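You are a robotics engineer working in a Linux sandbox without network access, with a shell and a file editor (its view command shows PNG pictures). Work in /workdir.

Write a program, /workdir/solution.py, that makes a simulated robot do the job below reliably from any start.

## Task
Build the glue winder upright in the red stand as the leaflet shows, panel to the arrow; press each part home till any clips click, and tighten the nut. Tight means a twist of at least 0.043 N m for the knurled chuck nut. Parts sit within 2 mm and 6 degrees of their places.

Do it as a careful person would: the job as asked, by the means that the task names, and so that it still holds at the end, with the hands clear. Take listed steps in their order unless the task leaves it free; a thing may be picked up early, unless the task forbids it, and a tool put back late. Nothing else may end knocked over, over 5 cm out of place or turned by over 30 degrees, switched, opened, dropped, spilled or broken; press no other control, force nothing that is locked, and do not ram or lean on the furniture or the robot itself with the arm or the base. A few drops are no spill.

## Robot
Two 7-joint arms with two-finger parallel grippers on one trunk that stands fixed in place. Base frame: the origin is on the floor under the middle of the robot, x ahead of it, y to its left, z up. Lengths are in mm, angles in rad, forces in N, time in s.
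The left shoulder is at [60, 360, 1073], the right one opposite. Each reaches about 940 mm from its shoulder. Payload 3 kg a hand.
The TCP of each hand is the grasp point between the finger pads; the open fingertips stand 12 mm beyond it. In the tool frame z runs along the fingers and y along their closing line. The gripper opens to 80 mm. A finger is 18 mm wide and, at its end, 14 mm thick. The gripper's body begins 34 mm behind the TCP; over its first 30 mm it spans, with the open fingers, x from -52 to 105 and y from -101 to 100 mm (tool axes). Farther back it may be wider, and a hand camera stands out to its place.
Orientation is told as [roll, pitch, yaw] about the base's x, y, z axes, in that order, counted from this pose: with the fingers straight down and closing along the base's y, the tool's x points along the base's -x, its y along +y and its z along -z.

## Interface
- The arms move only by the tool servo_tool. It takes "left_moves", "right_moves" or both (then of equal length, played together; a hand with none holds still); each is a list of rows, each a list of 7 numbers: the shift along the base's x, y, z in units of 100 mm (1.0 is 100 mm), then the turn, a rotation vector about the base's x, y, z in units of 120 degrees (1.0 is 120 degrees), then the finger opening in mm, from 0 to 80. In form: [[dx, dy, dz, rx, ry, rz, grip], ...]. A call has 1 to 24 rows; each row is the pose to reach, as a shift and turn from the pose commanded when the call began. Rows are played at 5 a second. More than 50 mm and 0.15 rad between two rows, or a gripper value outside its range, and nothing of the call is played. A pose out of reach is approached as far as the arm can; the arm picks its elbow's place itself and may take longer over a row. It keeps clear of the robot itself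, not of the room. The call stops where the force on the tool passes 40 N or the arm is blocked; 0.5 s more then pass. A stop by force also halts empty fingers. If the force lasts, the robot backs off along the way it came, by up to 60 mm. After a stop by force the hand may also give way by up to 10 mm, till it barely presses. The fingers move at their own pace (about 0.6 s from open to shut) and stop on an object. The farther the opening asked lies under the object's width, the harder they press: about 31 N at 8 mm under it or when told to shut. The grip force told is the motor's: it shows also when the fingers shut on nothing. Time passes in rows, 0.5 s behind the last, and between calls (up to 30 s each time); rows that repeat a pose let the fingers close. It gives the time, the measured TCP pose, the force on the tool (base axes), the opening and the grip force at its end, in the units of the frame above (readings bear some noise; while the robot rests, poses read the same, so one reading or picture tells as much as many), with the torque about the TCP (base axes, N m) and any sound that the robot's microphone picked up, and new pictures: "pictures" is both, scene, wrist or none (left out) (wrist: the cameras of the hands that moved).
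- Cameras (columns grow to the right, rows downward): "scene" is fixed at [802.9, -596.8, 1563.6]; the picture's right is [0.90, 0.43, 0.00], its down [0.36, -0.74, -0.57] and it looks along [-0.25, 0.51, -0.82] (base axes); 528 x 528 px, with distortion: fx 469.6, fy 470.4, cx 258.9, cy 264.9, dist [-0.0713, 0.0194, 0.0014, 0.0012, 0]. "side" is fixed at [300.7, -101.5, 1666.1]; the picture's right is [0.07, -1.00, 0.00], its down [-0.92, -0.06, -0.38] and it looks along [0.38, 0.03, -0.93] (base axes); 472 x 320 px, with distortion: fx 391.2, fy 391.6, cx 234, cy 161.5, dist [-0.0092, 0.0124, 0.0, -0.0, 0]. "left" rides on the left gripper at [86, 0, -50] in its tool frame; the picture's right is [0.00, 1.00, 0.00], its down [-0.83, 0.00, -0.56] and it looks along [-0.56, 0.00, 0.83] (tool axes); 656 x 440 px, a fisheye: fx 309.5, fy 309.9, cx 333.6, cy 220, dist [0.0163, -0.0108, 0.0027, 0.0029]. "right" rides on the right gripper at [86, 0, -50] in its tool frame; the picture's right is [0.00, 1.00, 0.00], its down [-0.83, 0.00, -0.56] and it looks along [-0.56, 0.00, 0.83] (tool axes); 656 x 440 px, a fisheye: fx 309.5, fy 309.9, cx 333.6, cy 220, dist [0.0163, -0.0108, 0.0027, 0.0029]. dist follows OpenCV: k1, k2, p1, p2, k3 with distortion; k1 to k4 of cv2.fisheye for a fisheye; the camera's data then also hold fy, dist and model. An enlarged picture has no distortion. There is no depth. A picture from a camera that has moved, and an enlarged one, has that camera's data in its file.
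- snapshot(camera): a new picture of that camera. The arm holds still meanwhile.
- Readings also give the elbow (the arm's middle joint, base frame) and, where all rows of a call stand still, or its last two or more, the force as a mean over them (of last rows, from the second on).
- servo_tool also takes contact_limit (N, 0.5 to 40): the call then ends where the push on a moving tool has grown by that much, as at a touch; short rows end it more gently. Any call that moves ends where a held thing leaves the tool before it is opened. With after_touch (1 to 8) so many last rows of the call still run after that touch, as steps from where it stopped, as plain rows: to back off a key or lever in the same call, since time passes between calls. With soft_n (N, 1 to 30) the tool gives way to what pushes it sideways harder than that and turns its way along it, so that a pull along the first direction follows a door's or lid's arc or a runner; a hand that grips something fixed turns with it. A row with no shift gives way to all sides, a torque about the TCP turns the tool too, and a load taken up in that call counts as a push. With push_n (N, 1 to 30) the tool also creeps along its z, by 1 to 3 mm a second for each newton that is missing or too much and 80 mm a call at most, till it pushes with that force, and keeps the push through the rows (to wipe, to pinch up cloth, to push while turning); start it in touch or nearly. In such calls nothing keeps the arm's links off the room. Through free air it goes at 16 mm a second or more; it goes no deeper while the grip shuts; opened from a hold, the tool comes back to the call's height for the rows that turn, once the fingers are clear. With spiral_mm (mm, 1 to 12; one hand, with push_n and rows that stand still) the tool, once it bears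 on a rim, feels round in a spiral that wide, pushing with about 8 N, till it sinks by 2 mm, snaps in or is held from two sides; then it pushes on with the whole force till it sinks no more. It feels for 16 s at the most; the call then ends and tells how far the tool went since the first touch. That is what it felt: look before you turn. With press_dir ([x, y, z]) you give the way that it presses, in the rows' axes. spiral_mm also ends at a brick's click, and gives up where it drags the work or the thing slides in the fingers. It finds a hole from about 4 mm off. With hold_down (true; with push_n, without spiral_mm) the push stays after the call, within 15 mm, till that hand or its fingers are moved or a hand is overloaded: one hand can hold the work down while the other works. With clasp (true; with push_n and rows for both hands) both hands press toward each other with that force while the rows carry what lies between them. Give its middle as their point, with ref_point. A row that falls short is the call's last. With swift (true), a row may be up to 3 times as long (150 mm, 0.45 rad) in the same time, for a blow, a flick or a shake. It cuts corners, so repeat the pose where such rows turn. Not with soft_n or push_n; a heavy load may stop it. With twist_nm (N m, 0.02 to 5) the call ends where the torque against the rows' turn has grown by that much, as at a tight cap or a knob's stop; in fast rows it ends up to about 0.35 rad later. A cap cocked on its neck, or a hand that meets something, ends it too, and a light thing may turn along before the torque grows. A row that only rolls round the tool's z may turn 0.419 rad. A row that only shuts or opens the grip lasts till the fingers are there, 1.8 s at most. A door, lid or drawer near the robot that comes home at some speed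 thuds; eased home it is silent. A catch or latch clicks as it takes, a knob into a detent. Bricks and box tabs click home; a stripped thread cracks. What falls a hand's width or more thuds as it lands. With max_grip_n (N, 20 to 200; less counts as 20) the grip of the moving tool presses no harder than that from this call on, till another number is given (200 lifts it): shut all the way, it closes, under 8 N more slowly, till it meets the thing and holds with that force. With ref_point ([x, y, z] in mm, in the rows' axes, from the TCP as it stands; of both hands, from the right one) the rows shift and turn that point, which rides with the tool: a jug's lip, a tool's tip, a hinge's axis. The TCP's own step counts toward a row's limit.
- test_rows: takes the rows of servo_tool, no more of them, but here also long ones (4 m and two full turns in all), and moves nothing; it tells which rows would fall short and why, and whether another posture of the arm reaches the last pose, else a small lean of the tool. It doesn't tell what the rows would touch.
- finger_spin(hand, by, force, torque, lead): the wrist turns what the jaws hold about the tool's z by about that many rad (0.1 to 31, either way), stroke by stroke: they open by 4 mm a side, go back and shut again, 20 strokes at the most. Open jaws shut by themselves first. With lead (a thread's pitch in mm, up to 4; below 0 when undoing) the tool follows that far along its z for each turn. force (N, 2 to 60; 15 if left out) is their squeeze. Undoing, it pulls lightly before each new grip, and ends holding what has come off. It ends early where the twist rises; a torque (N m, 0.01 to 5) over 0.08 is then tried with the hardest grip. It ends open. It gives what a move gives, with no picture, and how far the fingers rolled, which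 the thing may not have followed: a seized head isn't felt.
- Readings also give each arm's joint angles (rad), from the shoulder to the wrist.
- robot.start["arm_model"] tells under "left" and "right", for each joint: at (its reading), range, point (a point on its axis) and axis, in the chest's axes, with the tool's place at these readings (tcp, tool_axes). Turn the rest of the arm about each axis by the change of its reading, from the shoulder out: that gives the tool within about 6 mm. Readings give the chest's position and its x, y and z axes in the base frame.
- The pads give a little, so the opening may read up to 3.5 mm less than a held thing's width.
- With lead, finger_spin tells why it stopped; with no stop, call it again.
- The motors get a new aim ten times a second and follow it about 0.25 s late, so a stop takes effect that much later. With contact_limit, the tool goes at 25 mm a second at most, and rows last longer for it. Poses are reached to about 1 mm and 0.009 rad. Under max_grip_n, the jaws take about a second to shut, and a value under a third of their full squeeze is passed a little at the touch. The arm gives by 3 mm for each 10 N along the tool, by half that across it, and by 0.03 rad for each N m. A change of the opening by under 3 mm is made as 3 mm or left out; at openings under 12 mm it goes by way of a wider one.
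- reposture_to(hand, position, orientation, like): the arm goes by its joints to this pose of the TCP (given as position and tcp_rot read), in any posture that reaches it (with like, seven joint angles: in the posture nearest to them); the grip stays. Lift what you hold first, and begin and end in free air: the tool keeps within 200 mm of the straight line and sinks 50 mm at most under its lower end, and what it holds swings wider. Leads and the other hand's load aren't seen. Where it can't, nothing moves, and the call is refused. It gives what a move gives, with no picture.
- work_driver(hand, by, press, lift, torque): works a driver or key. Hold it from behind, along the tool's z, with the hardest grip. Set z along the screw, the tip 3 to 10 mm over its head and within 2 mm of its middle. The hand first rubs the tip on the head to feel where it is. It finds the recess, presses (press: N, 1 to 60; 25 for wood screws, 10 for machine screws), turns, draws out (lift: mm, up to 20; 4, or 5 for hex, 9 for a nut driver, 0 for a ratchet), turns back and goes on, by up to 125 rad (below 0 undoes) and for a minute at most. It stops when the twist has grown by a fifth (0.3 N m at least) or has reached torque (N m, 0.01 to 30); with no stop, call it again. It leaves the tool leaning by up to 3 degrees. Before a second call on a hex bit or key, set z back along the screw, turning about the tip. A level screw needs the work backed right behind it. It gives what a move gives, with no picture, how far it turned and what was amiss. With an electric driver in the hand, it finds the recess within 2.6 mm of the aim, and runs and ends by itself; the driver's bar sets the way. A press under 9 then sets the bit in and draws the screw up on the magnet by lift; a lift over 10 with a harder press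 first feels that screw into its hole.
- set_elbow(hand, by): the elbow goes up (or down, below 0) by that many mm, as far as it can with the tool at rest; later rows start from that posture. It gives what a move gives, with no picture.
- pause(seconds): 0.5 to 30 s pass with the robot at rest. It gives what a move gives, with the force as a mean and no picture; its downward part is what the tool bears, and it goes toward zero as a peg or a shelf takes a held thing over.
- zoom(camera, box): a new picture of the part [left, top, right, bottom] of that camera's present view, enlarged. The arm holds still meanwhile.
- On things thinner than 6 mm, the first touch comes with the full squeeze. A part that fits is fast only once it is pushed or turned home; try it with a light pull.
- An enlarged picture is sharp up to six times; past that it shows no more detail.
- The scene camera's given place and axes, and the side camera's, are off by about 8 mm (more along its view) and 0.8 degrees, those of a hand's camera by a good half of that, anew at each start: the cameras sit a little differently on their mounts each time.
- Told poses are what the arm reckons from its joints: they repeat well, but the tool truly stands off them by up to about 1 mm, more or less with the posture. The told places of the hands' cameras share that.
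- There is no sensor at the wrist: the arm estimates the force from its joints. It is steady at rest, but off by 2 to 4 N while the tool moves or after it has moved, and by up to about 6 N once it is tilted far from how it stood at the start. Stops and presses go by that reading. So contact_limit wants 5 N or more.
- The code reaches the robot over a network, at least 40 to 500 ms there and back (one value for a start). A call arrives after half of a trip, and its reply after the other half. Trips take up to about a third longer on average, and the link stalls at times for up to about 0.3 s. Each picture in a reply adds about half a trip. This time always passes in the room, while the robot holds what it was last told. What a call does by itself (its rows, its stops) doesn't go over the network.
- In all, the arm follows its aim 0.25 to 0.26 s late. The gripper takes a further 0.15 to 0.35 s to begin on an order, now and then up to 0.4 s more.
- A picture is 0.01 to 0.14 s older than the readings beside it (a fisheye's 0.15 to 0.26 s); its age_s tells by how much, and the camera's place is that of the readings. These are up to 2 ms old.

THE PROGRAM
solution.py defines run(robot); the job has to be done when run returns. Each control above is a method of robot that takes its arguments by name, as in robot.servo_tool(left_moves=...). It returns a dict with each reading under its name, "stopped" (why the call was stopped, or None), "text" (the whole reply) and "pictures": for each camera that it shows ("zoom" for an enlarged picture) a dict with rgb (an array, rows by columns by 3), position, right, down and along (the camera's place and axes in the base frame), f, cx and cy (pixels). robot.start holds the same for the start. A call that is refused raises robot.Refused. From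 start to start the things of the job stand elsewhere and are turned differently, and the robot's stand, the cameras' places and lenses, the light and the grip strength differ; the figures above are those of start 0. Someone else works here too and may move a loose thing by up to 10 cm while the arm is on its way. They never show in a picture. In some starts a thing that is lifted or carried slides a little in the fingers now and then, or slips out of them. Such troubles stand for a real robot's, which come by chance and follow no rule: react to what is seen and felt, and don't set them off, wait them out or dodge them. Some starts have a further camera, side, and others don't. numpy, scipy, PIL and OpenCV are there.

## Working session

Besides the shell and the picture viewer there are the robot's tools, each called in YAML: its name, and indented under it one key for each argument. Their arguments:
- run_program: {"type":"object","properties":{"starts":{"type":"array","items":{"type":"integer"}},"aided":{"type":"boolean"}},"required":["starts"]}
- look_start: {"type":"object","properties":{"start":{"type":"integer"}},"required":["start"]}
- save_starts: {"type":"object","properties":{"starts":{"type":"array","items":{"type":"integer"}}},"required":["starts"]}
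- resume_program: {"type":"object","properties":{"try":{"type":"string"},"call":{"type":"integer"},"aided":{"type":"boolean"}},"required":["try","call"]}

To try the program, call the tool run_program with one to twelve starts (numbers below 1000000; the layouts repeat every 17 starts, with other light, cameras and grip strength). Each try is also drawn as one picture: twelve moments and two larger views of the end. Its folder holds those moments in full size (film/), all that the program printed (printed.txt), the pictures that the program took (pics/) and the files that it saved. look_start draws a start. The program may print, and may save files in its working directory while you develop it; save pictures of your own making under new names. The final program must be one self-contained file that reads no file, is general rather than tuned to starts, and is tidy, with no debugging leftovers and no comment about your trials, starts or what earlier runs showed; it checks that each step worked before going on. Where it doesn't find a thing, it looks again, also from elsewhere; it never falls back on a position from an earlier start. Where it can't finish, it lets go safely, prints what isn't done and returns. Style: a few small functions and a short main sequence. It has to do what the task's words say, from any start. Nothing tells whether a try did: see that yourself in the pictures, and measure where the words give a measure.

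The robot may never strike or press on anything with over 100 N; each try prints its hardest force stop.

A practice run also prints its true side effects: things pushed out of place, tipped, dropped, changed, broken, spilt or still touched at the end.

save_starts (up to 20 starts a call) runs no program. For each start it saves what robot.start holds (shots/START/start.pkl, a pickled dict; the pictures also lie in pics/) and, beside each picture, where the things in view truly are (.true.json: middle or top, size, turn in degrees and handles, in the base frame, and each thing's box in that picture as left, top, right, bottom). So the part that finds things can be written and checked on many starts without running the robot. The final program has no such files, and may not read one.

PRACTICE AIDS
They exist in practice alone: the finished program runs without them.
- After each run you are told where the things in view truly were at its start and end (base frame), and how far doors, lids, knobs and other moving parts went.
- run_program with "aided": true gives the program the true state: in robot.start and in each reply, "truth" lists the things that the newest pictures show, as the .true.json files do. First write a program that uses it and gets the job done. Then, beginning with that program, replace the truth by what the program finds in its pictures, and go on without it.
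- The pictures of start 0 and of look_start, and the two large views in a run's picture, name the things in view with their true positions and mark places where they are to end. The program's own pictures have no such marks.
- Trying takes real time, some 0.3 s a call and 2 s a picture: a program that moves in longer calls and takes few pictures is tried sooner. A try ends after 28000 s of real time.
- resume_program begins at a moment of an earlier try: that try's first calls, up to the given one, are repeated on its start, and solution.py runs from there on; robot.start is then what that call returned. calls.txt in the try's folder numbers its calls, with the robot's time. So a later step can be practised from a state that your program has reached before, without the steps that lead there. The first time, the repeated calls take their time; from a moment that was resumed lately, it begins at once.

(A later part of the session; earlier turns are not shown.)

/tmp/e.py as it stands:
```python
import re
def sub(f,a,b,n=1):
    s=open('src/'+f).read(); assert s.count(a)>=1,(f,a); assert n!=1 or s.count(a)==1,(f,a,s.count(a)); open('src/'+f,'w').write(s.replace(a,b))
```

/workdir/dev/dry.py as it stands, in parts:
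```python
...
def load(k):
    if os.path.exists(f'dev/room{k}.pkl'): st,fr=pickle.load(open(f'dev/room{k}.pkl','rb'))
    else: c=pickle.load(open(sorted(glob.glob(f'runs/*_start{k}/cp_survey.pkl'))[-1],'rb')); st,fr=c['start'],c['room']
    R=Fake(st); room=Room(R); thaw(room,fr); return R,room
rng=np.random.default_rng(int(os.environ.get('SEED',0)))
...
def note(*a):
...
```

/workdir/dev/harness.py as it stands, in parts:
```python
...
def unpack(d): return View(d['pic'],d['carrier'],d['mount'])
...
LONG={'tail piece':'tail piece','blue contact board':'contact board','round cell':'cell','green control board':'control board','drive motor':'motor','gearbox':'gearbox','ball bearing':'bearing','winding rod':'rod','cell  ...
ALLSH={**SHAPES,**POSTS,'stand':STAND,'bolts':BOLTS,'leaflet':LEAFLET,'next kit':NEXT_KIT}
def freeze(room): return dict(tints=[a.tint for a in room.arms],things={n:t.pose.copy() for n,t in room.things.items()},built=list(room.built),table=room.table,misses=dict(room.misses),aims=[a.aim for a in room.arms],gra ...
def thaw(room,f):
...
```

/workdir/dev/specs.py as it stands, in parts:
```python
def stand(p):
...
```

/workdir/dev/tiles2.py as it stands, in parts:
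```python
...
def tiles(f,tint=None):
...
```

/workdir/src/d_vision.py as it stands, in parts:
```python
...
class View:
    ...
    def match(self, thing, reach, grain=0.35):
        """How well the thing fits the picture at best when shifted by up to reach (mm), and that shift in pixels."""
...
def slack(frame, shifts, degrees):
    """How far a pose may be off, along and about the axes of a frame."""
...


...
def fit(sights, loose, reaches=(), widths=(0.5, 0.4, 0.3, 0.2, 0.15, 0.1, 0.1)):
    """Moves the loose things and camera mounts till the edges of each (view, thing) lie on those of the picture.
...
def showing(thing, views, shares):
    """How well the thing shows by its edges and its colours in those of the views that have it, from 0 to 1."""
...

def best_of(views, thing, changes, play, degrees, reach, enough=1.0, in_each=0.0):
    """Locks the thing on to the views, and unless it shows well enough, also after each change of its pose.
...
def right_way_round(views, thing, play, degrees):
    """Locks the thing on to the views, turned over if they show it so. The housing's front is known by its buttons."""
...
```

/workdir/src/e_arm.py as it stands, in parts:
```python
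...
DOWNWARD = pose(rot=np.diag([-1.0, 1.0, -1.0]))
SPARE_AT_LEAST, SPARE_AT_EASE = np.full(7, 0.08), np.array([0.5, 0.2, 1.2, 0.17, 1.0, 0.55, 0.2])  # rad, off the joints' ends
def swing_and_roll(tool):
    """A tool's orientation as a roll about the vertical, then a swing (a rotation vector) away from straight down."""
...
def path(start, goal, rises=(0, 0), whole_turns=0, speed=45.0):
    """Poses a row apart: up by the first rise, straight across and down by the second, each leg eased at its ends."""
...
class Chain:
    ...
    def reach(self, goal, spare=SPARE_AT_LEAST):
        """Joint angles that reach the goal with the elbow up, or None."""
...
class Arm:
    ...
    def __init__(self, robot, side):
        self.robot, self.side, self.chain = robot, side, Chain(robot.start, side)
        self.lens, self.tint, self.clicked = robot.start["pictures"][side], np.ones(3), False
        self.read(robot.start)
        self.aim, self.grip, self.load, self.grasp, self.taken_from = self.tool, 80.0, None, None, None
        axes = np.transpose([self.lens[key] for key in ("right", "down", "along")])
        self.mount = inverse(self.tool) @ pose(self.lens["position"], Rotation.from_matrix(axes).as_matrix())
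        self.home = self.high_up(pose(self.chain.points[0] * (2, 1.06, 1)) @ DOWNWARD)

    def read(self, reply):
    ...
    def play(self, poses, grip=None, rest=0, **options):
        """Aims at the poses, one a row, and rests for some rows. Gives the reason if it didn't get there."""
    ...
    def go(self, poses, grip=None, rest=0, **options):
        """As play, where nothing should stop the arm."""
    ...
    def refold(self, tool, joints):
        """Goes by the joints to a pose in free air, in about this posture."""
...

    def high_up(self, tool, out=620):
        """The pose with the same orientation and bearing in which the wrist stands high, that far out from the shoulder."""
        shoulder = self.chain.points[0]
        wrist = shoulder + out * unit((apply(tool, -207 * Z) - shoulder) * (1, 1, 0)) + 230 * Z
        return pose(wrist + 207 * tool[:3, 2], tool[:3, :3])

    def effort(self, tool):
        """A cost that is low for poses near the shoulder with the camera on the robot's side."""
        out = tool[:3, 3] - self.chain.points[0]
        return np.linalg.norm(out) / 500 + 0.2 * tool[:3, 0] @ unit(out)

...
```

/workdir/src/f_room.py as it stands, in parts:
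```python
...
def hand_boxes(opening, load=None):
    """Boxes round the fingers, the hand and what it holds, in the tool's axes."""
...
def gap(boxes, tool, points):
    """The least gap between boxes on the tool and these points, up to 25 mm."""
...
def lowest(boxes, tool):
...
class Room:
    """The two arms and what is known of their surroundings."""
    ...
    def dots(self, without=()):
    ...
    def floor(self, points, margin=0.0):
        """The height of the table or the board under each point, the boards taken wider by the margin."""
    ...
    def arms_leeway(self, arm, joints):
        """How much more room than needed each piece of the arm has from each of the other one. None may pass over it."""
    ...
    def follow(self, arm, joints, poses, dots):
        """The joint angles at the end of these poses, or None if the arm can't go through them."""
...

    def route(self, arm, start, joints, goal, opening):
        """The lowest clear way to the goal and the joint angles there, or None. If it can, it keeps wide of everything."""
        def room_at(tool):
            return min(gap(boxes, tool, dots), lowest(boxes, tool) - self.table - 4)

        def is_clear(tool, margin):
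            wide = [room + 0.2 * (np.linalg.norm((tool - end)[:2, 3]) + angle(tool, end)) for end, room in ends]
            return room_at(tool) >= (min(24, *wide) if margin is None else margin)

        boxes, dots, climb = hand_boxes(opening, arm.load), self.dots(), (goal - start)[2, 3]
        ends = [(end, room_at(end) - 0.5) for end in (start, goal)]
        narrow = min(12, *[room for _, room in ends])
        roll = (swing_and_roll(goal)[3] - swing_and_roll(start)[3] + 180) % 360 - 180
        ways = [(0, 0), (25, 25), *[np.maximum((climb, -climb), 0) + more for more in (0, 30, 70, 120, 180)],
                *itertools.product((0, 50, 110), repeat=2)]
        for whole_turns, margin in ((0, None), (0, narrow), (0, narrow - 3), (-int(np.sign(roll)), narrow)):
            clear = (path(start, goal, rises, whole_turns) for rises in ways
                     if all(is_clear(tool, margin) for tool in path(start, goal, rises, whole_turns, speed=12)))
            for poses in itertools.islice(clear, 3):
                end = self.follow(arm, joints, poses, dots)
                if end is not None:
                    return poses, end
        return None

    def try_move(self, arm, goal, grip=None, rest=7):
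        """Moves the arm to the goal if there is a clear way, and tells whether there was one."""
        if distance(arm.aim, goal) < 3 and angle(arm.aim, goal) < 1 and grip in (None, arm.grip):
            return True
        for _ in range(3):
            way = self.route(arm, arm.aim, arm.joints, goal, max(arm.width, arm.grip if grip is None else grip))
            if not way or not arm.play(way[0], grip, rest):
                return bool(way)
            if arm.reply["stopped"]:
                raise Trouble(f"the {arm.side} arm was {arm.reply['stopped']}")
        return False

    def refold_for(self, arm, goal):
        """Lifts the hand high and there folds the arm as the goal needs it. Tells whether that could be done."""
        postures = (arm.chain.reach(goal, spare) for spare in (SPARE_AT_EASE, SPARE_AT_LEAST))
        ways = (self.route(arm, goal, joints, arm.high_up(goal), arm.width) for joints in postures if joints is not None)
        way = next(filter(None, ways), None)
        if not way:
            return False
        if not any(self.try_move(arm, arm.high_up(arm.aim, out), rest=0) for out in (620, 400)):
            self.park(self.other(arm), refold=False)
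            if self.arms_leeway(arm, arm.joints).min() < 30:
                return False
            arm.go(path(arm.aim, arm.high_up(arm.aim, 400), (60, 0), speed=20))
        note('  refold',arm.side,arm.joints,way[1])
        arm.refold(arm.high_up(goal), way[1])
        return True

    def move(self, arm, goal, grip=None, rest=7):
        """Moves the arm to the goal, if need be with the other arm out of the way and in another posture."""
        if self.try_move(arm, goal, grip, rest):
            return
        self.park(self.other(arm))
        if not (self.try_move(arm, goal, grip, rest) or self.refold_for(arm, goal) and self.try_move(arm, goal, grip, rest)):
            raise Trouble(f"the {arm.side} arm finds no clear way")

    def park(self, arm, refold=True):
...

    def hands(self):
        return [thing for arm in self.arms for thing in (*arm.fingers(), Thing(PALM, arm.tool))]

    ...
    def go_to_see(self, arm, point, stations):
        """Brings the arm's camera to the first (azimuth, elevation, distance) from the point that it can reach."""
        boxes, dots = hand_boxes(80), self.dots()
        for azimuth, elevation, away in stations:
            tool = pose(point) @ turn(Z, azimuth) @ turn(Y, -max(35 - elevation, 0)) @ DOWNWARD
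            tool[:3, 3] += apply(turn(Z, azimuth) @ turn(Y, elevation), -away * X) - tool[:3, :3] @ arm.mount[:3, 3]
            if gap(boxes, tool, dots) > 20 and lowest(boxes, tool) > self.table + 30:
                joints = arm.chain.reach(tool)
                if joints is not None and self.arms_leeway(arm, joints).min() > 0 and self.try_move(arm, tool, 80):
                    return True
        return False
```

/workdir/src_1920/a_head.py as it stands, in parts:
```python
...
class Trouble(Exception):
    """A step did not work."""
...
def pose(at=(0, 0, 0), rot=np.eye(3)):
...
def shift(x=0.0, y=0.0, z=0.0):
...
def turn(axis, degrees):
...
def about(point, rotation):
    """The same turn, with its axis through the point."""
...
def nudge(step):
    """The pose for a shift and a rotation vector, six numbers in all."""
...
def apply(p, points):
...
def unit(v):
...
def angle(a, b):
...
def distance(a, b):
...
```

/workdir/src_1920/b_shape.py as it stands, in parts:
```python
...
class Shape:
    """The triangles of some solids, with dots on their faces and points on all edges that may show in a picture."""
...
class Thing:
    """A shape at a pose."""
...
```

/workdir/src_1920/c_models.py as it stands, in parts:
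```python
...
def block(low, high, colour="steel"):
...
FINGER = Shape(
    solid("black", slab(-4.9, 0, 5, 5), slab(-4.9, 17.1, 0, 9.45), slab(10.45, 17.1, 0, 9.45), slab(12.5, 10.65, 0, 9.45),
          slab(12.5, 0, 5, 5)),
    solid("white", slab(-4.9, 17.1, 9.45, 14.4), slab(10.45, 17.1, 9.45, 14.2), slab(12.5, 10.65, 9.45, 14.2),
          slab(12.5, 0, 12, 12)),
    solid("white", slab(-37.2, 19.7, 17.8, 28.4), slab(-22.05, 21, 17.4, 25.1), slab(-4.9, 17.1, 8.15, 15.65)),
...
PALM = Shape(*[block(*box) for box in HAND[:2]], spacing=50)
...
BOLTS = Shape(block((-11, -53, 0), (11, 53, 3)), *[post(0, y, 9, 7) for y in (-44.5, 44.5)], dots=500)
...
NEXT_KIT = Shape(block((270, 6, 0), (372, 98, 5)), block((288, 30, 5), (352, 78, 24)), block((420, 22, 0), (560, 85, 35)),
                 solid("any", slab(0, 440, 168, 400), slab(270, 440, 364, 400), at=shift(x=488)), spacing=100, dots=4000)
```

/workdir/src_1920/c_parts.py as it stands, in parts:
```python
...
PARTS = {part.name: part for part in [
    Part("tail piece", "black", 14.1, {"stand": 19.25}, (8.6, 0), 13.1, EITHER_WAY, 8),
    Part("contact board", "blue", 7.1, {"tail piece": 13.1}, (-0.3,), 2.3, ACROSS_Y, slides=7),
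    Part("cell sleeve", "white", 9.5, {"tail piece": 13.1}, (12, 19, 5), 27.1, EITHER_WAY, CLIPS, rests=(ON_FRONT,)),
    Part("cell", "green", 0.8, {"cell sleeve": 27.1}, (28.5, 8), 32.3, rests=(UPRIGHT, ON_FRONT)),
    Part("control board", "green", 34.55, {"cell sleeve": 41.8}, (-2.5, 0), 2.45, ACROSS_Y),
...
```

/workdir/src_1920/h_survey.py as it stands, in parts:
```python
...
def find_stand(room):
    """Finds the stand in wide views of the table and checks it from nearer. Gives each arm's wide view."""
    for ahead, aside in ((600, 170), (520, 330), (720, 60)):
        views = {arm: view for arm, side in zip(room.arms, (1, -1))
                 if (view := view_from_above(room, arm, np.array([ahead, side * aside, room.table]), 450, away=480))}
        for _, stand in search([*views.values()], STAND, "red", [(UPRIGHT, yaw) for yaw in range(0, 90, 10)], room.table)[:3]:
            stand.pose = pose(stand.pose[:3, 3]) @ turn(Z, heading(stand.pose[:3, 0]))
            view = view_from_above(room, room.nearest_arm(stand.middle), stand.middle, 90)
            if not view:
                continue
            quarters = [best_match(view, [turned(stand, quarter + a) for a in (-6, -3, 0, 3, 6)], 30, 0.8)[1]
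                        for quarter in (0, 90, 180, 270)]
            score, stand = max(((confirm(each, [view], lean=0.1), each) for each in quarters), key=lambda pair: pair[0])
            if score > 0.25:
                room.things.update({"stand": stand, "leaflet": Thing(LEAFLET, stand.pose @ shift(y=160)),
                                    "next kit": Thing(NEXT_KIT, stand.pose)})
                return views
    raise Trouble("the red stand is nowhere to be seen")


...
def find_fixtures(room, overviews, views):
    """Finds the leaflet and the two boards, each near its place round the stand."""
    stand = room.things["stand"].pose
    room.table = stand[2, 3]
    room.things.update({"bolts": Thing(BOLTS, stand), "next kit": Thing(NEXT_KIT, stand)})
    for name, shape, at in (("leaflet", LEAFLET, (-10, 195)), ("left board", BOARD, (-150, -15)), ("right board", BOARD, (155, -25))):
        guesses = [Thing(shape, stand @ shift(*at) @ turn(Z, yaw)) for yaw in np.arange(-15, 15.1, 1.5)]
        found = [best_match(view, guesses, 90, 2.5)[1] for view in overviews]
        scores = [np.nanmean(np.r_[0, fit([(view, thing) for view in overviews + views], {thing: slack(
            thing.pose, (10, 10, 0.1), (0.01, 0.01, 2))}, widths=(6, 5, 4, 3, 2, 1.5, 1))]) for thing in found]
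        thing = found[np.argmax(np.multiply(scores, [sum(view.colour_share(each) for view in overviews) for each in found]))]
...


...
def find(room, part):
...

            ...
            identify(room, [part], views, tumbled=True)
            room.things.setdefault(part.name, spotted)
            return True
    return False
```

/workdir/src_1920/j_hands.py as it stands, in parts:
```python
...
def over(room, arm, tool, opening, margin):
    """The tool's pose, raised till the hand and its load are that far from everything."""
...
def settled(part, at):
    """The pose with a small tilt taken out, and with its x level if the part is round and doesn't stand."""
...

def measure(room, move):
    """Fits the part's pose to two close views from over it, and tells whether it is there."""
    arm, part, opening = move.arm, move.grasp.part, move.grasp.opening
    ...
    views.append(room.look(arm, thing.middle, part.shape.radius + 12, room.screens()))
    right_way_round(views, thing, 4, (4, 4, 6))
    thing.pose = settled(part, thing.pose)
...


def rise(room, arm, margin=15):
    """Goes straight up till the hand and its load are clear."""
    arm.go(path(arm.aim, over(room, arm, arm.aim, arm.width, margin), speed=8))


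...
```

View /tmp/a.jpg

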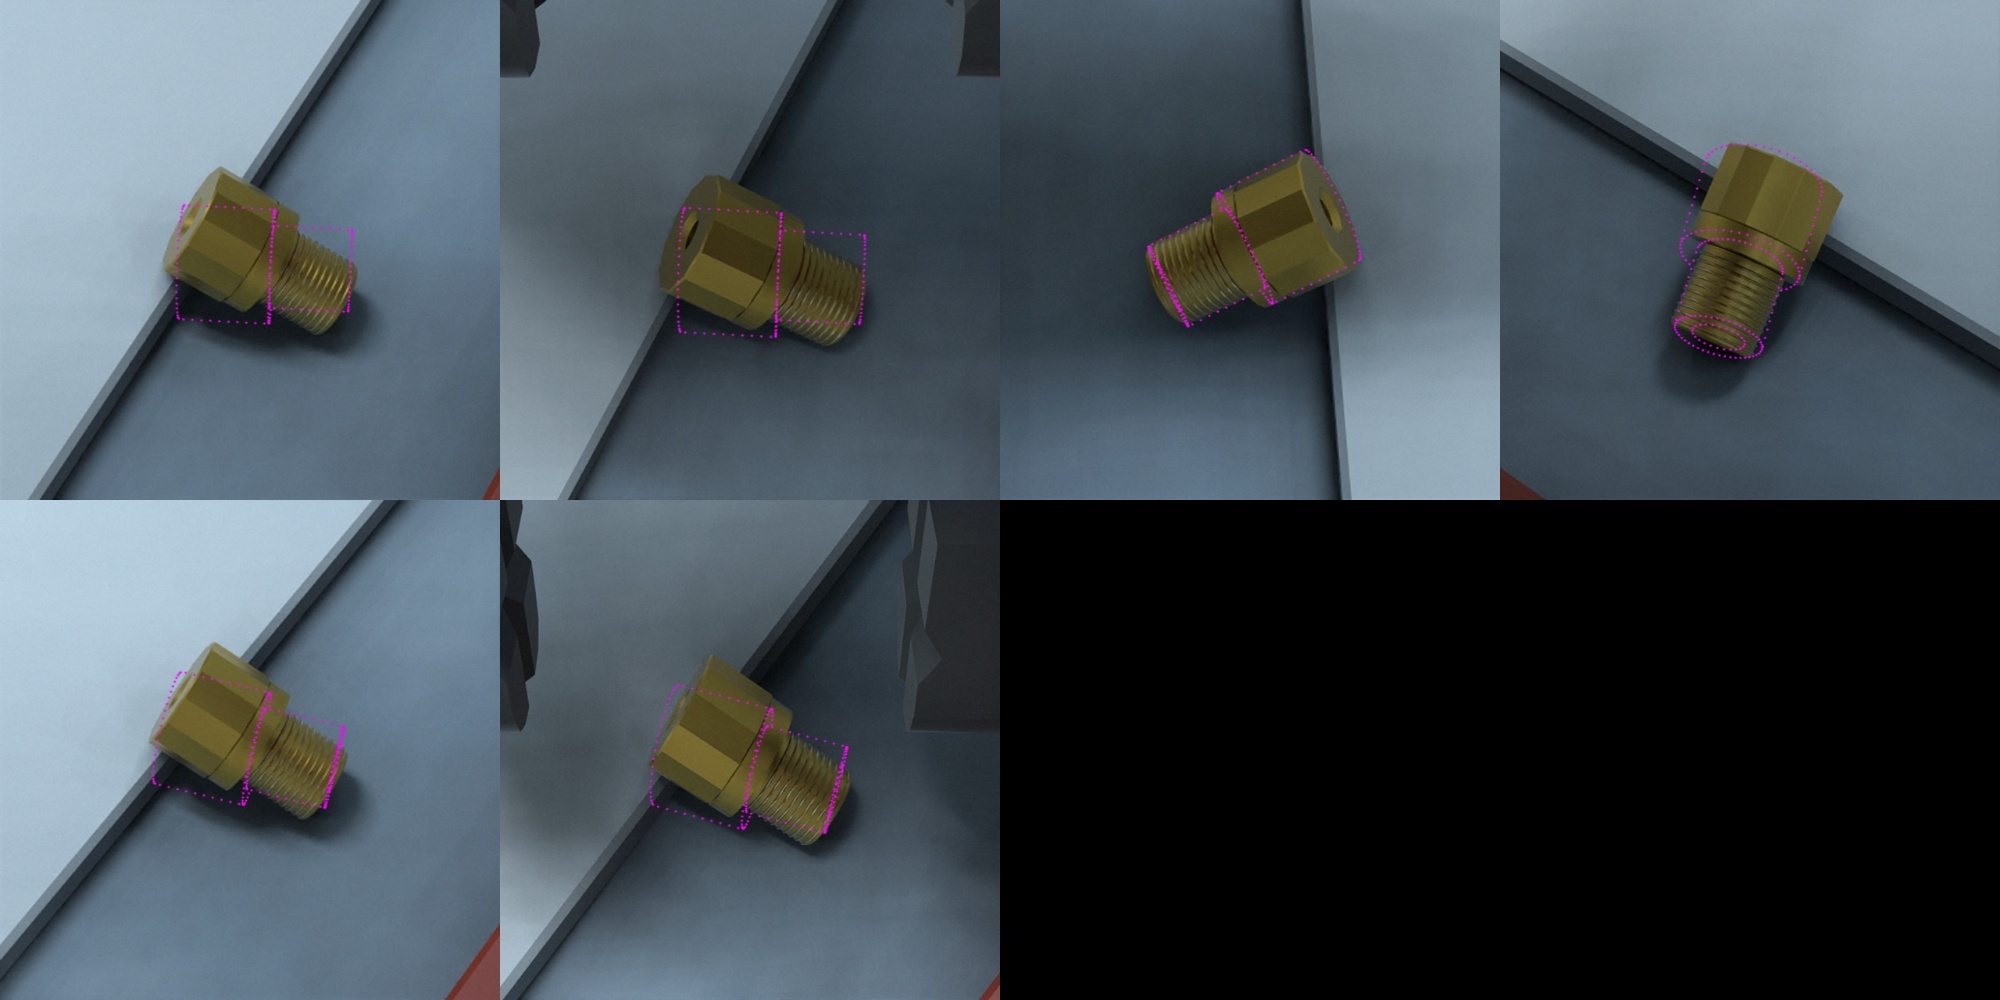

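```bash
cd /workdir; python3 - <<'E'
exec(open('/tmp/e.py').read())
sub('j_hands.py','''def measure(room, move):
    """Fits the part's pose to two close views from over it, and tells whether it is there."""''','''def fit_resting(room, part, views):
    """Fits a loose part's pose to the views, and tells how well it shows then."""
    thing = room.things[part.name]
    right_way_round(views, thing, 4, (4, 4, 6))
    thing.pose = settled(part, thing.pose)
    thing.pose = shift(z=max(np.max(room.floor(thing.dots, -4) - thing.dots[:, 2]) - 1, 0)) @ thing.pose
    shares = fit([(view, thing) for view in views], {thing: slack(pose(thing.middle), 1, (0.01, 0.01, 2))},
                 (1.2,), (0.25, 0.2, 0.15, 0.1))
    return showing(thing, views, np.nan_to_num(shares))


def fit_propped(room, part, views):
    """As fit_resting, for a part that may lie aslant on an edge."""
    steps = range(-24, 25, 12)
    tilts = [each for each in itertools.product(steps, steps, steps if part.sides else [0]) if 0 < np.linalg.norm(each) < 35]
    best_of(views, room.things[part.name], [nudge(np.r_[0, 0, 0, np.radians(each)]) for each in tilts], 3, 3, 5, 0.5, 0.4)
    return fit_resting(room, part, views)


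def measure(room, move):
    """Fits the part's pose to two close views from over it, and tells whether it is there."""''')
s=open('src/j_hands.py').read(); a=s.rindex("    right_way_round(views, thing, 4, (4, 4, 6))"); b=s.index("def rise(")
s=s[:a]+'''    return fit_resting(room, part, views) > 0.35 or fit_propped(room, part, views) > 0.2


'''+s[b:]
open('src/j_hands.py','w').write(s)
E
cat > dev/mtest.py <<'E'
import os; os.environ['OPENBLAS_NUM_THREADS']='1'
exec(open('/workdir/dev/lib.py').read()); cv2.setNumThreads(1)
import types
for run in sys.argv[1:]:
    c=pickle.load(open(f'runs/{run}/cp_survey.pkl','rb')); room=Room(types.SimpleNamespace(start=c['start'],Refused=Exception)); thaw(room,c['room']); out=[]
    for f in sorted(glob.glob(f'runs/{run}/d*_m.pkl')):
        d=pickle.load(open(f,'rb')); name,p=d['things'][0]; th=room.things[name]=Thing(ALLSH[name],p); views=[unpack(x) for x in d['views']]
        for x in views: x.screens=[t for tool,w in d['arms'] if distance(tool,x.carrier)<400 for t in [Thing(FINGER,x.carrier@turn(Z,s)@shift(y=w/2)) for s in (0,180)]]+[Thing(PALM,x.carrier)]
        s=fit_resting(room,PARTS[name],views); o='%s %.2f'%(name[:3]+name[-1],s)
        if s<.35:
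            t0=time.time(); was=th.pose.copy(); s2=fit_propped(room,PARTS[name],views); o+='->%.2f(%s tilt %.0f>%.0f, %.0fs)'%(s2,f[-9:-6],np.degrees(np.arccos(was[2,2])),np.degrees(np.arccos(min(th.pose[2,2],1))),time.time()-t0)
        out.append(o)
    print(run,' '.join(out),flush=True)
E
(timeout 550 python3 dev/mtest.py 042_start65 042_start75 042_start68 040_start58 > /tmp/d1.txt 2>&1 & timeout 550 python3 dev/mtest.py 042_start70 042_start72 042_start83 040_start63 040_start59 > /tmp/d2.txt 2>&1; wait); cat /tmp/d1.txt /tmp/d2.txt
```

```text
042_start65 taie 0.63 cond 0.53 motr 0.45 cele 0.57 cell 0.49 cond 0.68 mott 0.55 motr 0.56 geax 0.24->0.24(296 tilt 0>0, 3s) beag 0.59 houg 0.52 houg 0.50 nose 0.56 chuy 0.16->0.17(452 tilt 90>90, 1s) chuy 0.25->0.51(516 tilt 96>116, 1s) chuy 0.17->0.37(521 tilt 97>116, 1s)
042_start75 cele 0.41 taie 0.52 cond 0.45 cele 0.45 cell 0.39 cond 0.66 mott 0.50 motr 0.54 geax 0.50 beag 0.49 houg 0.41 houg 0.47 nose 0.57 chuy 0.48 chuy 0.49 colt 0.51 rodd 0.28->0.29(525 tilt 0>0, 1s) nutt 0.54
042_start68 houg 0.25->0.29(073 tilt 90>90, 9s) taie 0.61 cond 0.51 cele 0.51 cell 0.39 cell 0.39 cond 0.71 mott 0.56 motr 0.48 geax 0.51 beag 0.62 houg 0.47 houg 0.41 nose 0.41 chuy 0.34->0.34(443 tilt 103>103, 1s) chuy 0.49 colt 0.50 rodd 0.34->0.34(538 tilt 0>0, 0s) nutt 0.50
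040_start58 cele 0.39 taie 0.40 cond 0.44 cele 0.48 cell 0.49 cond 0.65 mott 0.51 motr 0.34->0.34(259 tilt 0>0, 3s) geax 0.53 beag 0.48 houg 0.26->0.27(350 tilt 90>90, 10s) houg 0.39 houg 0.40 houg 0.40 nose 0.65 nose 0.64 nose 0.65 nose 0.48 nose 0.50 nose 0.56
042_start70 taie 0.71 cond 0.62 cele 0.46 cell 0.52 cond 0.71 mott 0.53 motr 0.68 geax 0.42 beag 0.61 houg 0.54 houg 0.56 houg 0.53 nose 0.55 chuy 0.38 chuy 0.34->0.34(443 tilt 90>90, 1s) colt 0.51 rodd 0.25->0.24(520 tilt 0>0, 1s) nutt 0.59
042_start72 taie 0.53 cond 0.50 cele 0.53 cell 0.43 cond 0.65 mott 0.57 motr 0.52 geax 0.47 beag 0.47 houg 0.43 houg 0.38 nose 0.58 chuy 0.41 colt 0.58 rodd 0.28->0.28(480 tilt 0>0, 1s) nutt 0.54
042_start83 taie 0.55 cond 0.59 cele 0.42 cell 0.48 cond 0.62 mott 0.47 motr 0.61 geax 0.48 beag 0.47 houg 0.38 houg 0.44 houg 0.39 houg 0.39
040_start63 taie 0.43 cond 0.47 cele 0.56 cell 0.57 cond 0.71 mott 0.60 motr 0.37 geax 0.43 beag 0.59 houg 0.60 houg 0.40 houg 0.40 nose 0.51 chuy 0.25->0.23(433 tilt 96>90, 1s) chuy 0.32->0.32(458 tilt 90>90, 1s) chuy 0.28->0.29(463 tilt 90>90, 1s) chuy 0.30->0.30(487 tilt 90>90, 1s) chuy 0.29->0.32(491 tilt 90>90, 1s) chuy 0.46 chuy 0.31->0.44(541 tilt 90>95, 1s) colt 0.29->0.29(588 tilt 0>0, 0s) rodd 0.22->0.22(615 tilt 0>0, 1s) nutt 0.39
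040_start59 taie 0.64 cond 0.59 cele 0.44 cele 0.46 cele 0.45 cell 0.49 cond 0.64 mott 0.43 motr 0.59 geax 0.35 beag 0.57 beag 0.59 houg 0.31->0.31(372 tilt 90>90, 11s) houg 0.41 nose 0.62 chuy 0.38 chuy 0.25->0.25(468 tilt 90>90, 1s) colt 0.55 rodd 0.31->0.31(535 tilt 0>0, 0s) nutt 0.43
```

```bash
cd /workdir; python3 - <<'E'
import re,glob,numpy as np
for f in sorted(glob.glob('runs/042_*/joints.txt')):
    st={}; out=[]; drop=[]
    for l in open(f):
        m=re.match(r'(\d+) (\w+) (left|right) \[(.*?)\] \[(.*?)\] \[(.*?)\] (.*)',l)
        if not m: continue
        q=np.array(m.group(4).split(),float); s=m.group(3); k=('F' if abs(q[4])>1.9 or q[5]<0 else '')+('M' if abs(q[2])>1.7 else '')+('n' if q[1]<0 else '')
        if st.get(s,'')!=k: out.append('%s%s:%s'%(m.group(1),s[0],k or '-')); st[s]=k
    print(f[5:16],' '.join(out))
E
grep -h "door" runs/04*/printed.txt | head -3; python3 - <<'E'
import pickle,glob,json
f=glob.glob('/workdir/shots/2/pics/*scene.true.json')[0]; t=json.load(open(f)); t=t['things'] if isinstance(t,dict) else t; print([x['name'] for x in t])
for f in sorted(glob.glob('/workdir/runs/04[02]*/tiles.pkl')):
    d=pickle.load(open(f,'rb')); print(f[14:25],d['room']['things']['stand'][:2,3].round(),[(n,t['centre'],t.get('size'),t.get('yaw')) for n,t in d['truth'].items() if 'door' in n or 'wall' in n])
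E
```

```text
042_start65 1l:n 3r:n 7r:- 8l:- 34r:n 37r:- 43r:n 51r:- 55r:n 59r:- 61r:n 63r:- 174l:n 175l:- 321r:n 322r:- 453r:M 458r:Mn 473r:M 475r:- 483r:M 489r:- 495r:M 497r:- 520r:F 522r:M 527r:- 534r:M 536r:- 544r:M 550r:- 556r:M 558r:- 561r:M 565r:- 569r:M 577r:- 581r:M 593r:- 598r:M 600r:- 608r:M 614r:- 620r:M 622r:- 627r:M 631r:- 635r:M 643r:- 647r:M 651r:- 664r:M 668r:- 675r:M 677r:- 685r:M 691r:- 697r:M 699r:- 706r:M 710r:- 714r:M 722r:- 726r:M 730r:- 740r:M 744r:- 754r:M 756r:- 764r:M 770r:- 776r:M 778r:- 782r:M 786r:- 790r:M 798r:- 802r:M 806r:- 813r:M 817r:- 822r:M 824r:- 832r:M 838r:- 844r:M 846r:- 849r:M 853r:- 857r:M 865r:- 869r:M 873r:- 882r:M 886r:- 901r:M 903r:- 911r:M 917r:- 923r:M 925r:- 928r:M 932r:- 936r:M 944r:- 948r:M 956r:-
042_start68 1l:n 3r:n 5r:- 8l:- 36l:n 40l:- 43r:n 45r:- 47r:n 49r:- 125r:n 137r:- 138l:F 140l:- 186l:F 201l:- 212r:n 231r:- 331l:n 349l:- 516l:n 534l:- 579l:n 587l:- 589l:n 611l:- 613r:F 615r:- 617r:F 619r:- 621r:F 623r:- 625r:F 627r:- 629r:F 631r:- 633r:F 635r:- 637r:F 639r:- 641r:F 643r:- 645r:F 648r:- 656r:F 659r:- 663r:F 666r:- 670l:n 698l:-
042_start70 1l:n 3r:n 5r:- 8l:- 36l:n 40l:- 43r:n 46r:- 48r:n 52r:- 62r:n 64r:- 307l:n 325l:- 360r:n 361r:- 439r:F 450r:- 458r:F 468r:- 486r:F 495r:- 529l:n 547l:- 560l:n 567l:- 569l:n 585l:- 653l:n 677l:-
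042_start72 1l:n 3r:n 5l:- 8r:- 35l:n 41l:- 48r:n 50r:- 189r:n 207r:- 218r:n 235r:- 249r:n 267r:- 487l:n 507l:Mn 518r:n 525r:- 527r:n 541r:- 548l:FMn 550l:Mn 552l:FMn 554l:Mn 556l:FMn 558l:Mn 560l:FMn 562l:Mn 564l:FMn 566l:Mn 568l:FMn 570l:Mn 572l:FMn 574l:Mn 576l:FMn 578l:Mn 580l:FMn 582l:Mn 589l:FMn 593l:Mn 606r:n 657l:n 658r:-
042_start75 1l:n 3r:n 5r:- 8l:- 36l:n 42l:- 49r:n 51r:- 64r:F 66r:- 137r:n 138r:- 225r:n 226r:- 466r:F 478r:- 563l:n 571l:-
042_start83 1l:n 3r:n 5r:- 8l:- 36l:n 40l:- 43r:n 45r:- 47r:n 51r:- 359r:F
['tail piece', 'blue contact board', 'round cell', 'green control board', 'drive motor', 'gearbox', 'ball bearing', 'collet', 'winding rod', 'cell sleeve', 'motor mount', 'tool housing', 'nose piece', 'chuck body', 'knurled chuck nut', 'grey parts board']
040_start58 [700. -27.] []
040_start59 [593. -64.] []
040_start61 [629. -98.] [('door', [475.0, 900.0, 999.0], None, None)]
040_start62 [629.  43.] [('door lever', [679.0, 837.0, 1021.0], None, None)]
040_start63 [676. -15.] []
040_start66 [629. -98.] [('door', [475.0, 900.0, 999.0], None, None)]
042_start65 [ 575. -315.] []
042_start68 [665. -64.] [('door', [510.0, 935.0, 999.0], None, None)]
042_start70 [594. -64.] [('door lever', [644.0, 731.0, 1021.0], None, None)]
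042_start72 [665.   8.] [('door lever', [715.0, 801.0, 1021.0], None, None)]
042_start75 [700. -28.] [('door lever', [750.0, 766.0, 1021.0], None, None)]
042_start83 [629. -99.] [('door', [475.0, 900.0, 999.0], None, None)]
```

```bash
cd /workdir; grep -n "NEXT_KIT" -A3 src/c_models.py; grep -n "def block" -A8 src/b_shape.py; sed -n '/^class Shape/,/def edges_from/p' src/b_shape.py; cat > /tmp/t.py <<'E'
exec(open('/workdir/dev/lib.py').read())
import types,re
for run in sorted(glob.glob('runs/042_*')):
    c=pickle.load(open(f'{run}/cp_survey.pkl','rb')); room=Room(types.SimpleNamespace(start=c['start'],Refused=Exception)); thaw(room,c['room']); lo=[]
    for l in open(run+'/joints.txt'):
        m=re.match(r'(\d+) (\w+) (left|right) \[(.*?)\] \[(.*?)\] \[(.*?)\] (.*)',l)
        if m:
            a=room.arms[m.group(3)=='right']; a.joints=np.array(m.group(4).split(),float); w=room.arms_leeway(a,a.joints); lo.append((round(w.min()),m.group(1),divmod(w.argmin(),14)))
    print(run,sorted(lo)[:1],[x for x in sorted(lo) if x[0]<15][::6][:12])
E
timeout 200 python3 /tmp/t.py | sed 's/np.int64//g'
```

```text
95:NEXT_KIT = Shape(block((270, 6, 0), (372, 98, 5)), block((288, 30, 5), (352, 78, 24)), block((420, 22, 0), (560, 85, 35)),
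96-                 solid("any", slab(0, 440, 168, 400), slab(270, 440, 364, 400), at=shift(x=488)), spacing=100, dots=4000)
class Shape:
    """The triangles of some solids, with dots on their faces and points on all edges that may show in a picture."""

    def __init__(self, *solids, spacing=1.0, dots=300):
        triangles, self.colours, edges = [], [], []
        for rings, colours in solids:
            ahead = np.roll(rings, -1, axis=1)
            normals = unit(np.cross(ahead[1:] - rings[:-1], rings[1:] - ahead[:-1]))
            for i, colour in enumerate(colours):
                for corners in ((rings[i], ahead[i], ahead[i + 1]), (rings[i], ahead[i + 1], rings[i + 1])):
                    band = np.stack(corners, axis=1)
                    band = band[np.linalg.norm(np.cross(band[:, 1] - band[:, 0], band[:, 2] - band[:, 0]), axis=1) > 1e-6]
                    triangles.append(band)
                    self.colours += [colour] * len(band)
                real = np.flatnonzero(np.linalg.norm(normals[i], axis=1) > 0.5)
                edges += [(rings[i, k], rings[i + 1, k], normals[i, j], normals[i, k], False)
                          for j, k in zip(np.roll(real, 1), real)]
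            for i in range(len(rings)):
                below, above = max(i - 1, 0), min(i, len(colours) - 1)
                border = below == above or colours[below] != colours[above]
                edges += [(p, q, m, n, border) for p, q, m, n in zip(rings[i], ahead[i], normals[below], normals[above])]
        self.triangles, self.colours = np.concatenate(triangles), np.array(self.colours)
        self.low, self.high = self.triangles.min(axis=(0, 1)), self.triangles.max(axis=(0, 1))
        self.middle, self.radius = (self.low + self.high) / 2, np.linalg.norm(self.high - self.low) / 2
        self._sprinkle(dots)
        self._sample([e for e in edges if np.linalg.norm(e[1] - e[0]) > 1e-3], spacing)
        self.sketches = {}

    def _sprinkle(self, count):
        first, second, third = self.triangles.transpose(1, 0, 2)
        normals = np.cross(second - first, third - first)
        areas = np.cumsum(np.linalg.norm(normals, axis=1))
        face = np.searchsorted(areas, (np.arange(count) + 0.5) / count * areas[-1])
        shares = np.random.default_rng(0).dirichlet([1, 1, 1], count)
        self.dots, self.normals = np.einsum("nk,nkj->nj", shares, self.triangles[face]), unit(normals[face])
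        self.dot_colours = np.array([list(COLOURS).index(colour) for colour in self.colours[face]])

    def _sample(self, edges, spacing):
        start, end, first, second, border = map(np.array, zip(*edges))
        length = np.linalg.norm(end - start, axis=1)
        count = np.ceil(length / spacing).astype(int)
        edge = np.repeat(np.arange(len(count)), count)
        share = (np.arange(len(edge)) - np.repeat(np.cumsum(count) - count, count) + 0.5) / count[edge]
        self.points = start[edge] + share[:, None] * (end - start)[edge]
        self.tangents, self.lengths = unit(end - start)[edge], (length / count)[edge]
        self.sides = np.stack([first[edge], second[edge]])
        sharp = (np.sum(first * second, axis=1) < 0.8)[edge]
        self.marked = border[edge] | sharp
        self.skin = np.r_[self.dots, self.points[np.diff(np.cumsum(self.lengths * sharp) // 3, prepend=0) > 0]]

    def first_hits(self, eye, rays):
        """How far along each ray from the eye the shape is met, in ray lengths, and on which triangle."""
        corners = self.triangles - eye
        walls = np.cross(corners[:, [2, 0, 1]], corners[:, [1, 2, 0]])
        volume = np.sum(walls[:, 0] * corners[:, 0], axis=1)
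        facing = np.flatnonzero(volume > 1e-6)
        if not len(facing):
            return np.full(len(rays), np.inf), np.zeros(len(rays), int)
        shares = [rays @ (walls[facing, k] / volume[facing, None]).T for k in range(3)]
        nearness = np.where((shares[0] >= 0) & (shares[1] >= 0) & (shares[2] >= 0), sum(shares), 0)
        return 1 / np.maximum(nearness.max(axis=1), 1e-9), facing[nearness.argmax(axis=1)]

    def edges_from(self, eye):
runs/042_start65 [(-11, '284', ((6), (10)))] [(-11, '284', ((6), (10))), (-7, '288', ((6), (10))), (-1, '199', ((6), (10))), (6, '274', ((10), (6)))]
runs/042_start68 [(-10, '605', ((10), (2)))] [(-10, '605', ((10), (2))), (-4, '220', ((5), (11))), (-4, '557', ((6), (9))), (-2, '561', ((6), (9))), (3, '226', ((5), (11))), (12, '596', ((3), (8))), (13, '591', ((3), (10)))]
runs/042_start70 [(-14, '574', ((3), (10)))] [(-14, '574', ((3), (10))), (-13, '580', ((3), (10))), (1, '570', ((10), (3))), (7, '663', ((6), (10))), (9, '666', ((6), (10))), (10, '668', ((6), (10)))]
runs/042_start72 [(-23, '372', ((7), (11)))] [(-23, '372', ((7), (11))), (-18, '374', ((7), (11))), (-4, '361', ((7), (9))), (3, '615', ((4), (11))), (8, '259', ((5), (11))), (8, '648', ((4), (11))), (9, '201', ((5), (11))), (10, '600', ((11), (8))), (10, '623', ((4), (11))), (11, '634', ((4), (11))), (13, '496', ((6), (10)))]
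runs/042_start75 [(-17, '584', ((8), (7)))] [(-17, '584', ((8), (7))), (-17, '590', ((7), (8))), (-17, '596', ((8), (7))), (-17, '602', ((7), (8))), (-17, '608', ((8), (7))), (-17, '614', ((7), (8))), (-17, '620', ((8), (7))), (-17, '626', ((7), (8))), (-8, '338', ((6), (10))), (-7, '219', ((5), (11))), (-5, '213', ((5), (11))), (-4, '130', ((5), (11)))]
runs/042_start83 [(-1, '199', ((6), (10)))] [(-1, '199', ((6), (10))), (6, '202', ((6), (10))), (11, '148', ((8), (6))), (12, '195', ((6), (10))), (13, '352', ((5), (10)))]
```

```bash
cd /workdir; python3 - <<'E'
exec(open('/tmp/e.py').read())
sub('e_arm.py','''        self.home = self.high_up(pose(self.chain.points[0] * (2, 1.06, 1)) @ DOWNWARD)''','''        self.home = self.high_up(pose(self.chain.points[0] * (2, 1.06, 1)) @ DOWNWARD, 400)''')
sub('e_arm.py','def high_up(self, tool, out=620):','def high_up(self, tool, out):')
sub('e_arm.py','''    def effort(self, tool):''','''    def swung_up(self):
        """The tool's pose if the whole arm swings about its shoulder till the wrist stands high."""
        out = apply(self.aim, -207 * Z) - self.chain.points[0]
        pitch = np.arcsin(min(230 / np.linalg.norm(out), 1)) - np.arcsin(unit(out)[2])
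        return about(self.chain.points[0], turn(unit(np.cross(out, Z)), np.degrees(max(pitch, 0)))) @ self.aim

    def effort(self, tool):''')
s=open('src/f_room.py').read(); a=s.index('    def route('); b=s.index('    def try_move(')
s=s[:a]+'''    def clear_ways(self, arm, start, goal, opening):
        """Paths to the goal on which the hand meets nothing: first those that keep wide of everything, and the lowest first."""
        def room_at(tool):
            return min(gap(boxes, tool, dots), lowest(boxes, tool) - self.table - 4)

        def is_clear(tool, margin):
            wide = [room + 0.2 * (np.linalg.norm((tool - end)[:2, 3]) + angle(tool, end)) for end, room in ends]
            return room_at(tool) >= (min(24, *wide) if margin is None else margin)

        boxes, dots, climb = hand_boxes(opening, arm.load), self.dots(), (goal - start)[2, 3]
        ends = [(end, room_at(end) - 0.5) for end in (start, goal)]
        narrow = min(12, *[room for _, room in ends])
        roll = (swing_and_roll(goal)[3] - swing_and_roll(start)[3] + 180) % 360 - 180
        ways = [(0, 0), (25, 25), *[np.maximum((climb, -climb), 0) + more for more in (0, 30, 70, 120, 180)],
                *itertools.product((0, 50, 110), repeat=2)]
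        for whole_turns, margin in ((0, None), (0, narrow), (0, narrow - 3), (-int(np.sign(roll)), narrow)):
            yield from itertools.islice((path(start, goal, rises, whole_turns) for rises in ways if all(
                is_clear(tool, margin) for tool in path(start, goal, rises, whole_turns, speed=12))), 3)

    def route(self, arm, start, joints, goal, opening):
        """The first clear way to the goal that the arm can go, and the joint angles at its end; or None."""
        for poses in self.clear_ways(arm, start, goal, opening):
            end = self.follow(arm, joints, poses, self.dots())
            if end is not None:
                return poses, end
        return None

'''+s[b:]
a=s.index('    def refold_for('); b=s.index('    def move(')
s=s[:a]+'''    def lift_high(self, arm):
        """Lifts the hand high over the table, as well as the arm can in its posture. Tells whether it got there."""
        if any(self.try_move(arm, tool, rest=0) for tool in (arm.high_up(arm.aim, 400), arm.swung_up())):
            return True
        self.park(self.other(arm), refold=False)
        for _ in range(3):
            if arm.tool[2, 3] < self.table + 320 and self.arms_leeway(arm, arm.joints).min() > 30:
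                arm.play(next(self.clear_ways(arm, arm.aim, arm.swung_up(), arm.width), []))
        return arm.tool[2, 3] > self.table + 280

    def refold_for(self, arm, goal):
        """Lifts the hand high and there folds the arm as the goal needs it. Tells whether that could be done."""
        top = goal if goal is arm.home else arm.high_up(goal, 620)
        postures = (arm.chain.reach(goal, spare) for spare in (SPARE_AT_EASE, SPARE_AT_LEAST))
        way = next(filter(None, (self.route(arm, goal, joints, top, arm.width) for joints in postures if joints is not None)), None)
        if not way or not self.lift_high(arm):
            return False
        note('  refold',arm.side,arm.joints,way[1])
        arm.refold(top, way[1])
        return True

'''+s[b:]
s=s.replace("self.arms_leeway(arm, joints).min() > 0 and self.try_move(arm, tool, 80)","self.arms_leeway(arm, joints).min() > 12 and self.try_move(arm, tool, 80)")
s=s.replace('''    def hands(self):''','''    def make_way_for(self, arm):
        other = self.other(arm)
        if not self.try_move(other, pose(70 * unit((other.aim - arm.aim)[:3, 3])) @ other.aim):
            self.park(other)

    def hands(self):''')
open('src/f_room.py','w').write(s)
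sub('j_hands.py','''    """Goes straight up till the hand and its load are clear."""
    arm.go(path(arm.aim, over(room, arm, arm.aim, arm.width, margin), speed=8))
''','''    """Goes straight up till the hand and its load are clear, or as far as the arm gets once the other one has made way."""
    goal = over(room, arm, arm.aim, arm.width, margin)
    if arm.play(path(arm.aim, goal, speed=8)) and "other arm" in arm.reply["text"]:
        room.make_way_for(arm)
        arm.play(path(arm.aim, goal, speed=8))
    if arm.reply["stopped"] or distance(arm.aim, goal) > margin - 2:
        raise Trouble(f"the {arm.side} hand doesn't get clear")
''')
open('src/c_models.py','a').write("WALL = Shape(block((-1000, 510, 0), (1000, 512, 700)), spacing=1000, dots=1500)\n")
sub('h_survey.py','''"next kit": Thing(NEXT_KIT, stand.pose)})''','''"next kit": Thing(NEXT_KIT, stand.pose), "wall": Thing(WALL, stand.pose)})''')
sub('h_survey.py','''    room.things.update({"bolts": Thing(BOLTS, stand), "next kit": Thing(NEXT_KIT, stand)})''','''    room.things.update({"bolts": Thing(BOLTS, stand), "next kit": Thing(NEXT_KIT, stand), "wall": Thing(WALL, stand)})''')
sub('h_survey.py','''            return True
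    return False
''' if False else '''            room.things.setdefault(part.name, spotted)
            return True
''','''            room.things.setdefault(part.name, spotted)
            return True
    room.misses[part.name] = room.misses.get(part.name, [])[-1:]
''')
E
grep -n "misses" src/*.py; sed -i "s/'next kit':NEXT_KIT}/'next kit':NEXT_KIT,'wall':WALL}/" dev/harness.py; sed -i "s/thaw(room,fr); return R,room/thaw(room,fr); room.things['wall']=Thing(WALL,room.things['stand'].pose); return R,room/" dev/dry.py; tail -5 src/c_models.py; grep -n "^def block" -A5 src/*.py
```

```text
src/f_room.py:39:        self.misses, self.tried = {}, []  # where parts were sought in vain, and where the hands have gripped in this step
src/f_room.py:52:        self.misses.setdefault(name, []).append(self.things.pop(name).middle)
src/f_room.py:75:                and sum(np.linalg.norm(thing.middle - miss) < 6 for miss in self.misses.get(part.name, ())) < 2)
src/h_survey.py:145:    last = apply(inverse(room.things["stand"].pose), room.misses.get(part.name, np.zeros((0, 3)))[-1:]) * (1, 1, 0)
src/h_survey.py:153:    room.misses[part.name] = room.misses.get(part.name, [])[-1:]
src/x_main.py:39:    last = room.misses.get(part.name, [np.full(3, np.inf)])[-1] if was is None else was.middle
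LEAFLET = Shape(solid("any", (-2, 0), (-2, 420, 326, 0), (0, 420, 326, 0), (0, 0), at=turn(X, 54) @ shift(y=163)),
                patch("white", [(-210, 0), (210, 0), (210, 10), (-210, 10)], turn(X, 54)), spacing=8, dots=2500)
NEXT_KIT = Shape(block((270, 6, 0), (372, 98, 5)), block((288, 30, 5), (352, 78, 24)), block((420, 22, 0), (560, 85, 35)),
                 solid("any", slab(0, 440, 168, 400), slab(270, 440, 364, 400), at=shift(x=488)), spacing=100, dots=4000)
WALL = Shape(block((-1000, 510, 0), (1000, 512, 700)), spacing=1000, dots=1500)
src/c_models.py:9:def block(low, high, colour="steel"):
src/c_models.py-10-    size, foot = np.subtract(high, low), np.add(high, low)[:2] / 2
src/c_models.py-11-    return solid(colour, (0, 0), (0, *size[:2], 0), (size[2], *size[:2], 0), (size[2], 0), at=shift(*foot, low[2]))
src/c_models.py-12-
src/c_models.py-13-
src/c_models.py-14-def post(x, y, width, height):
```

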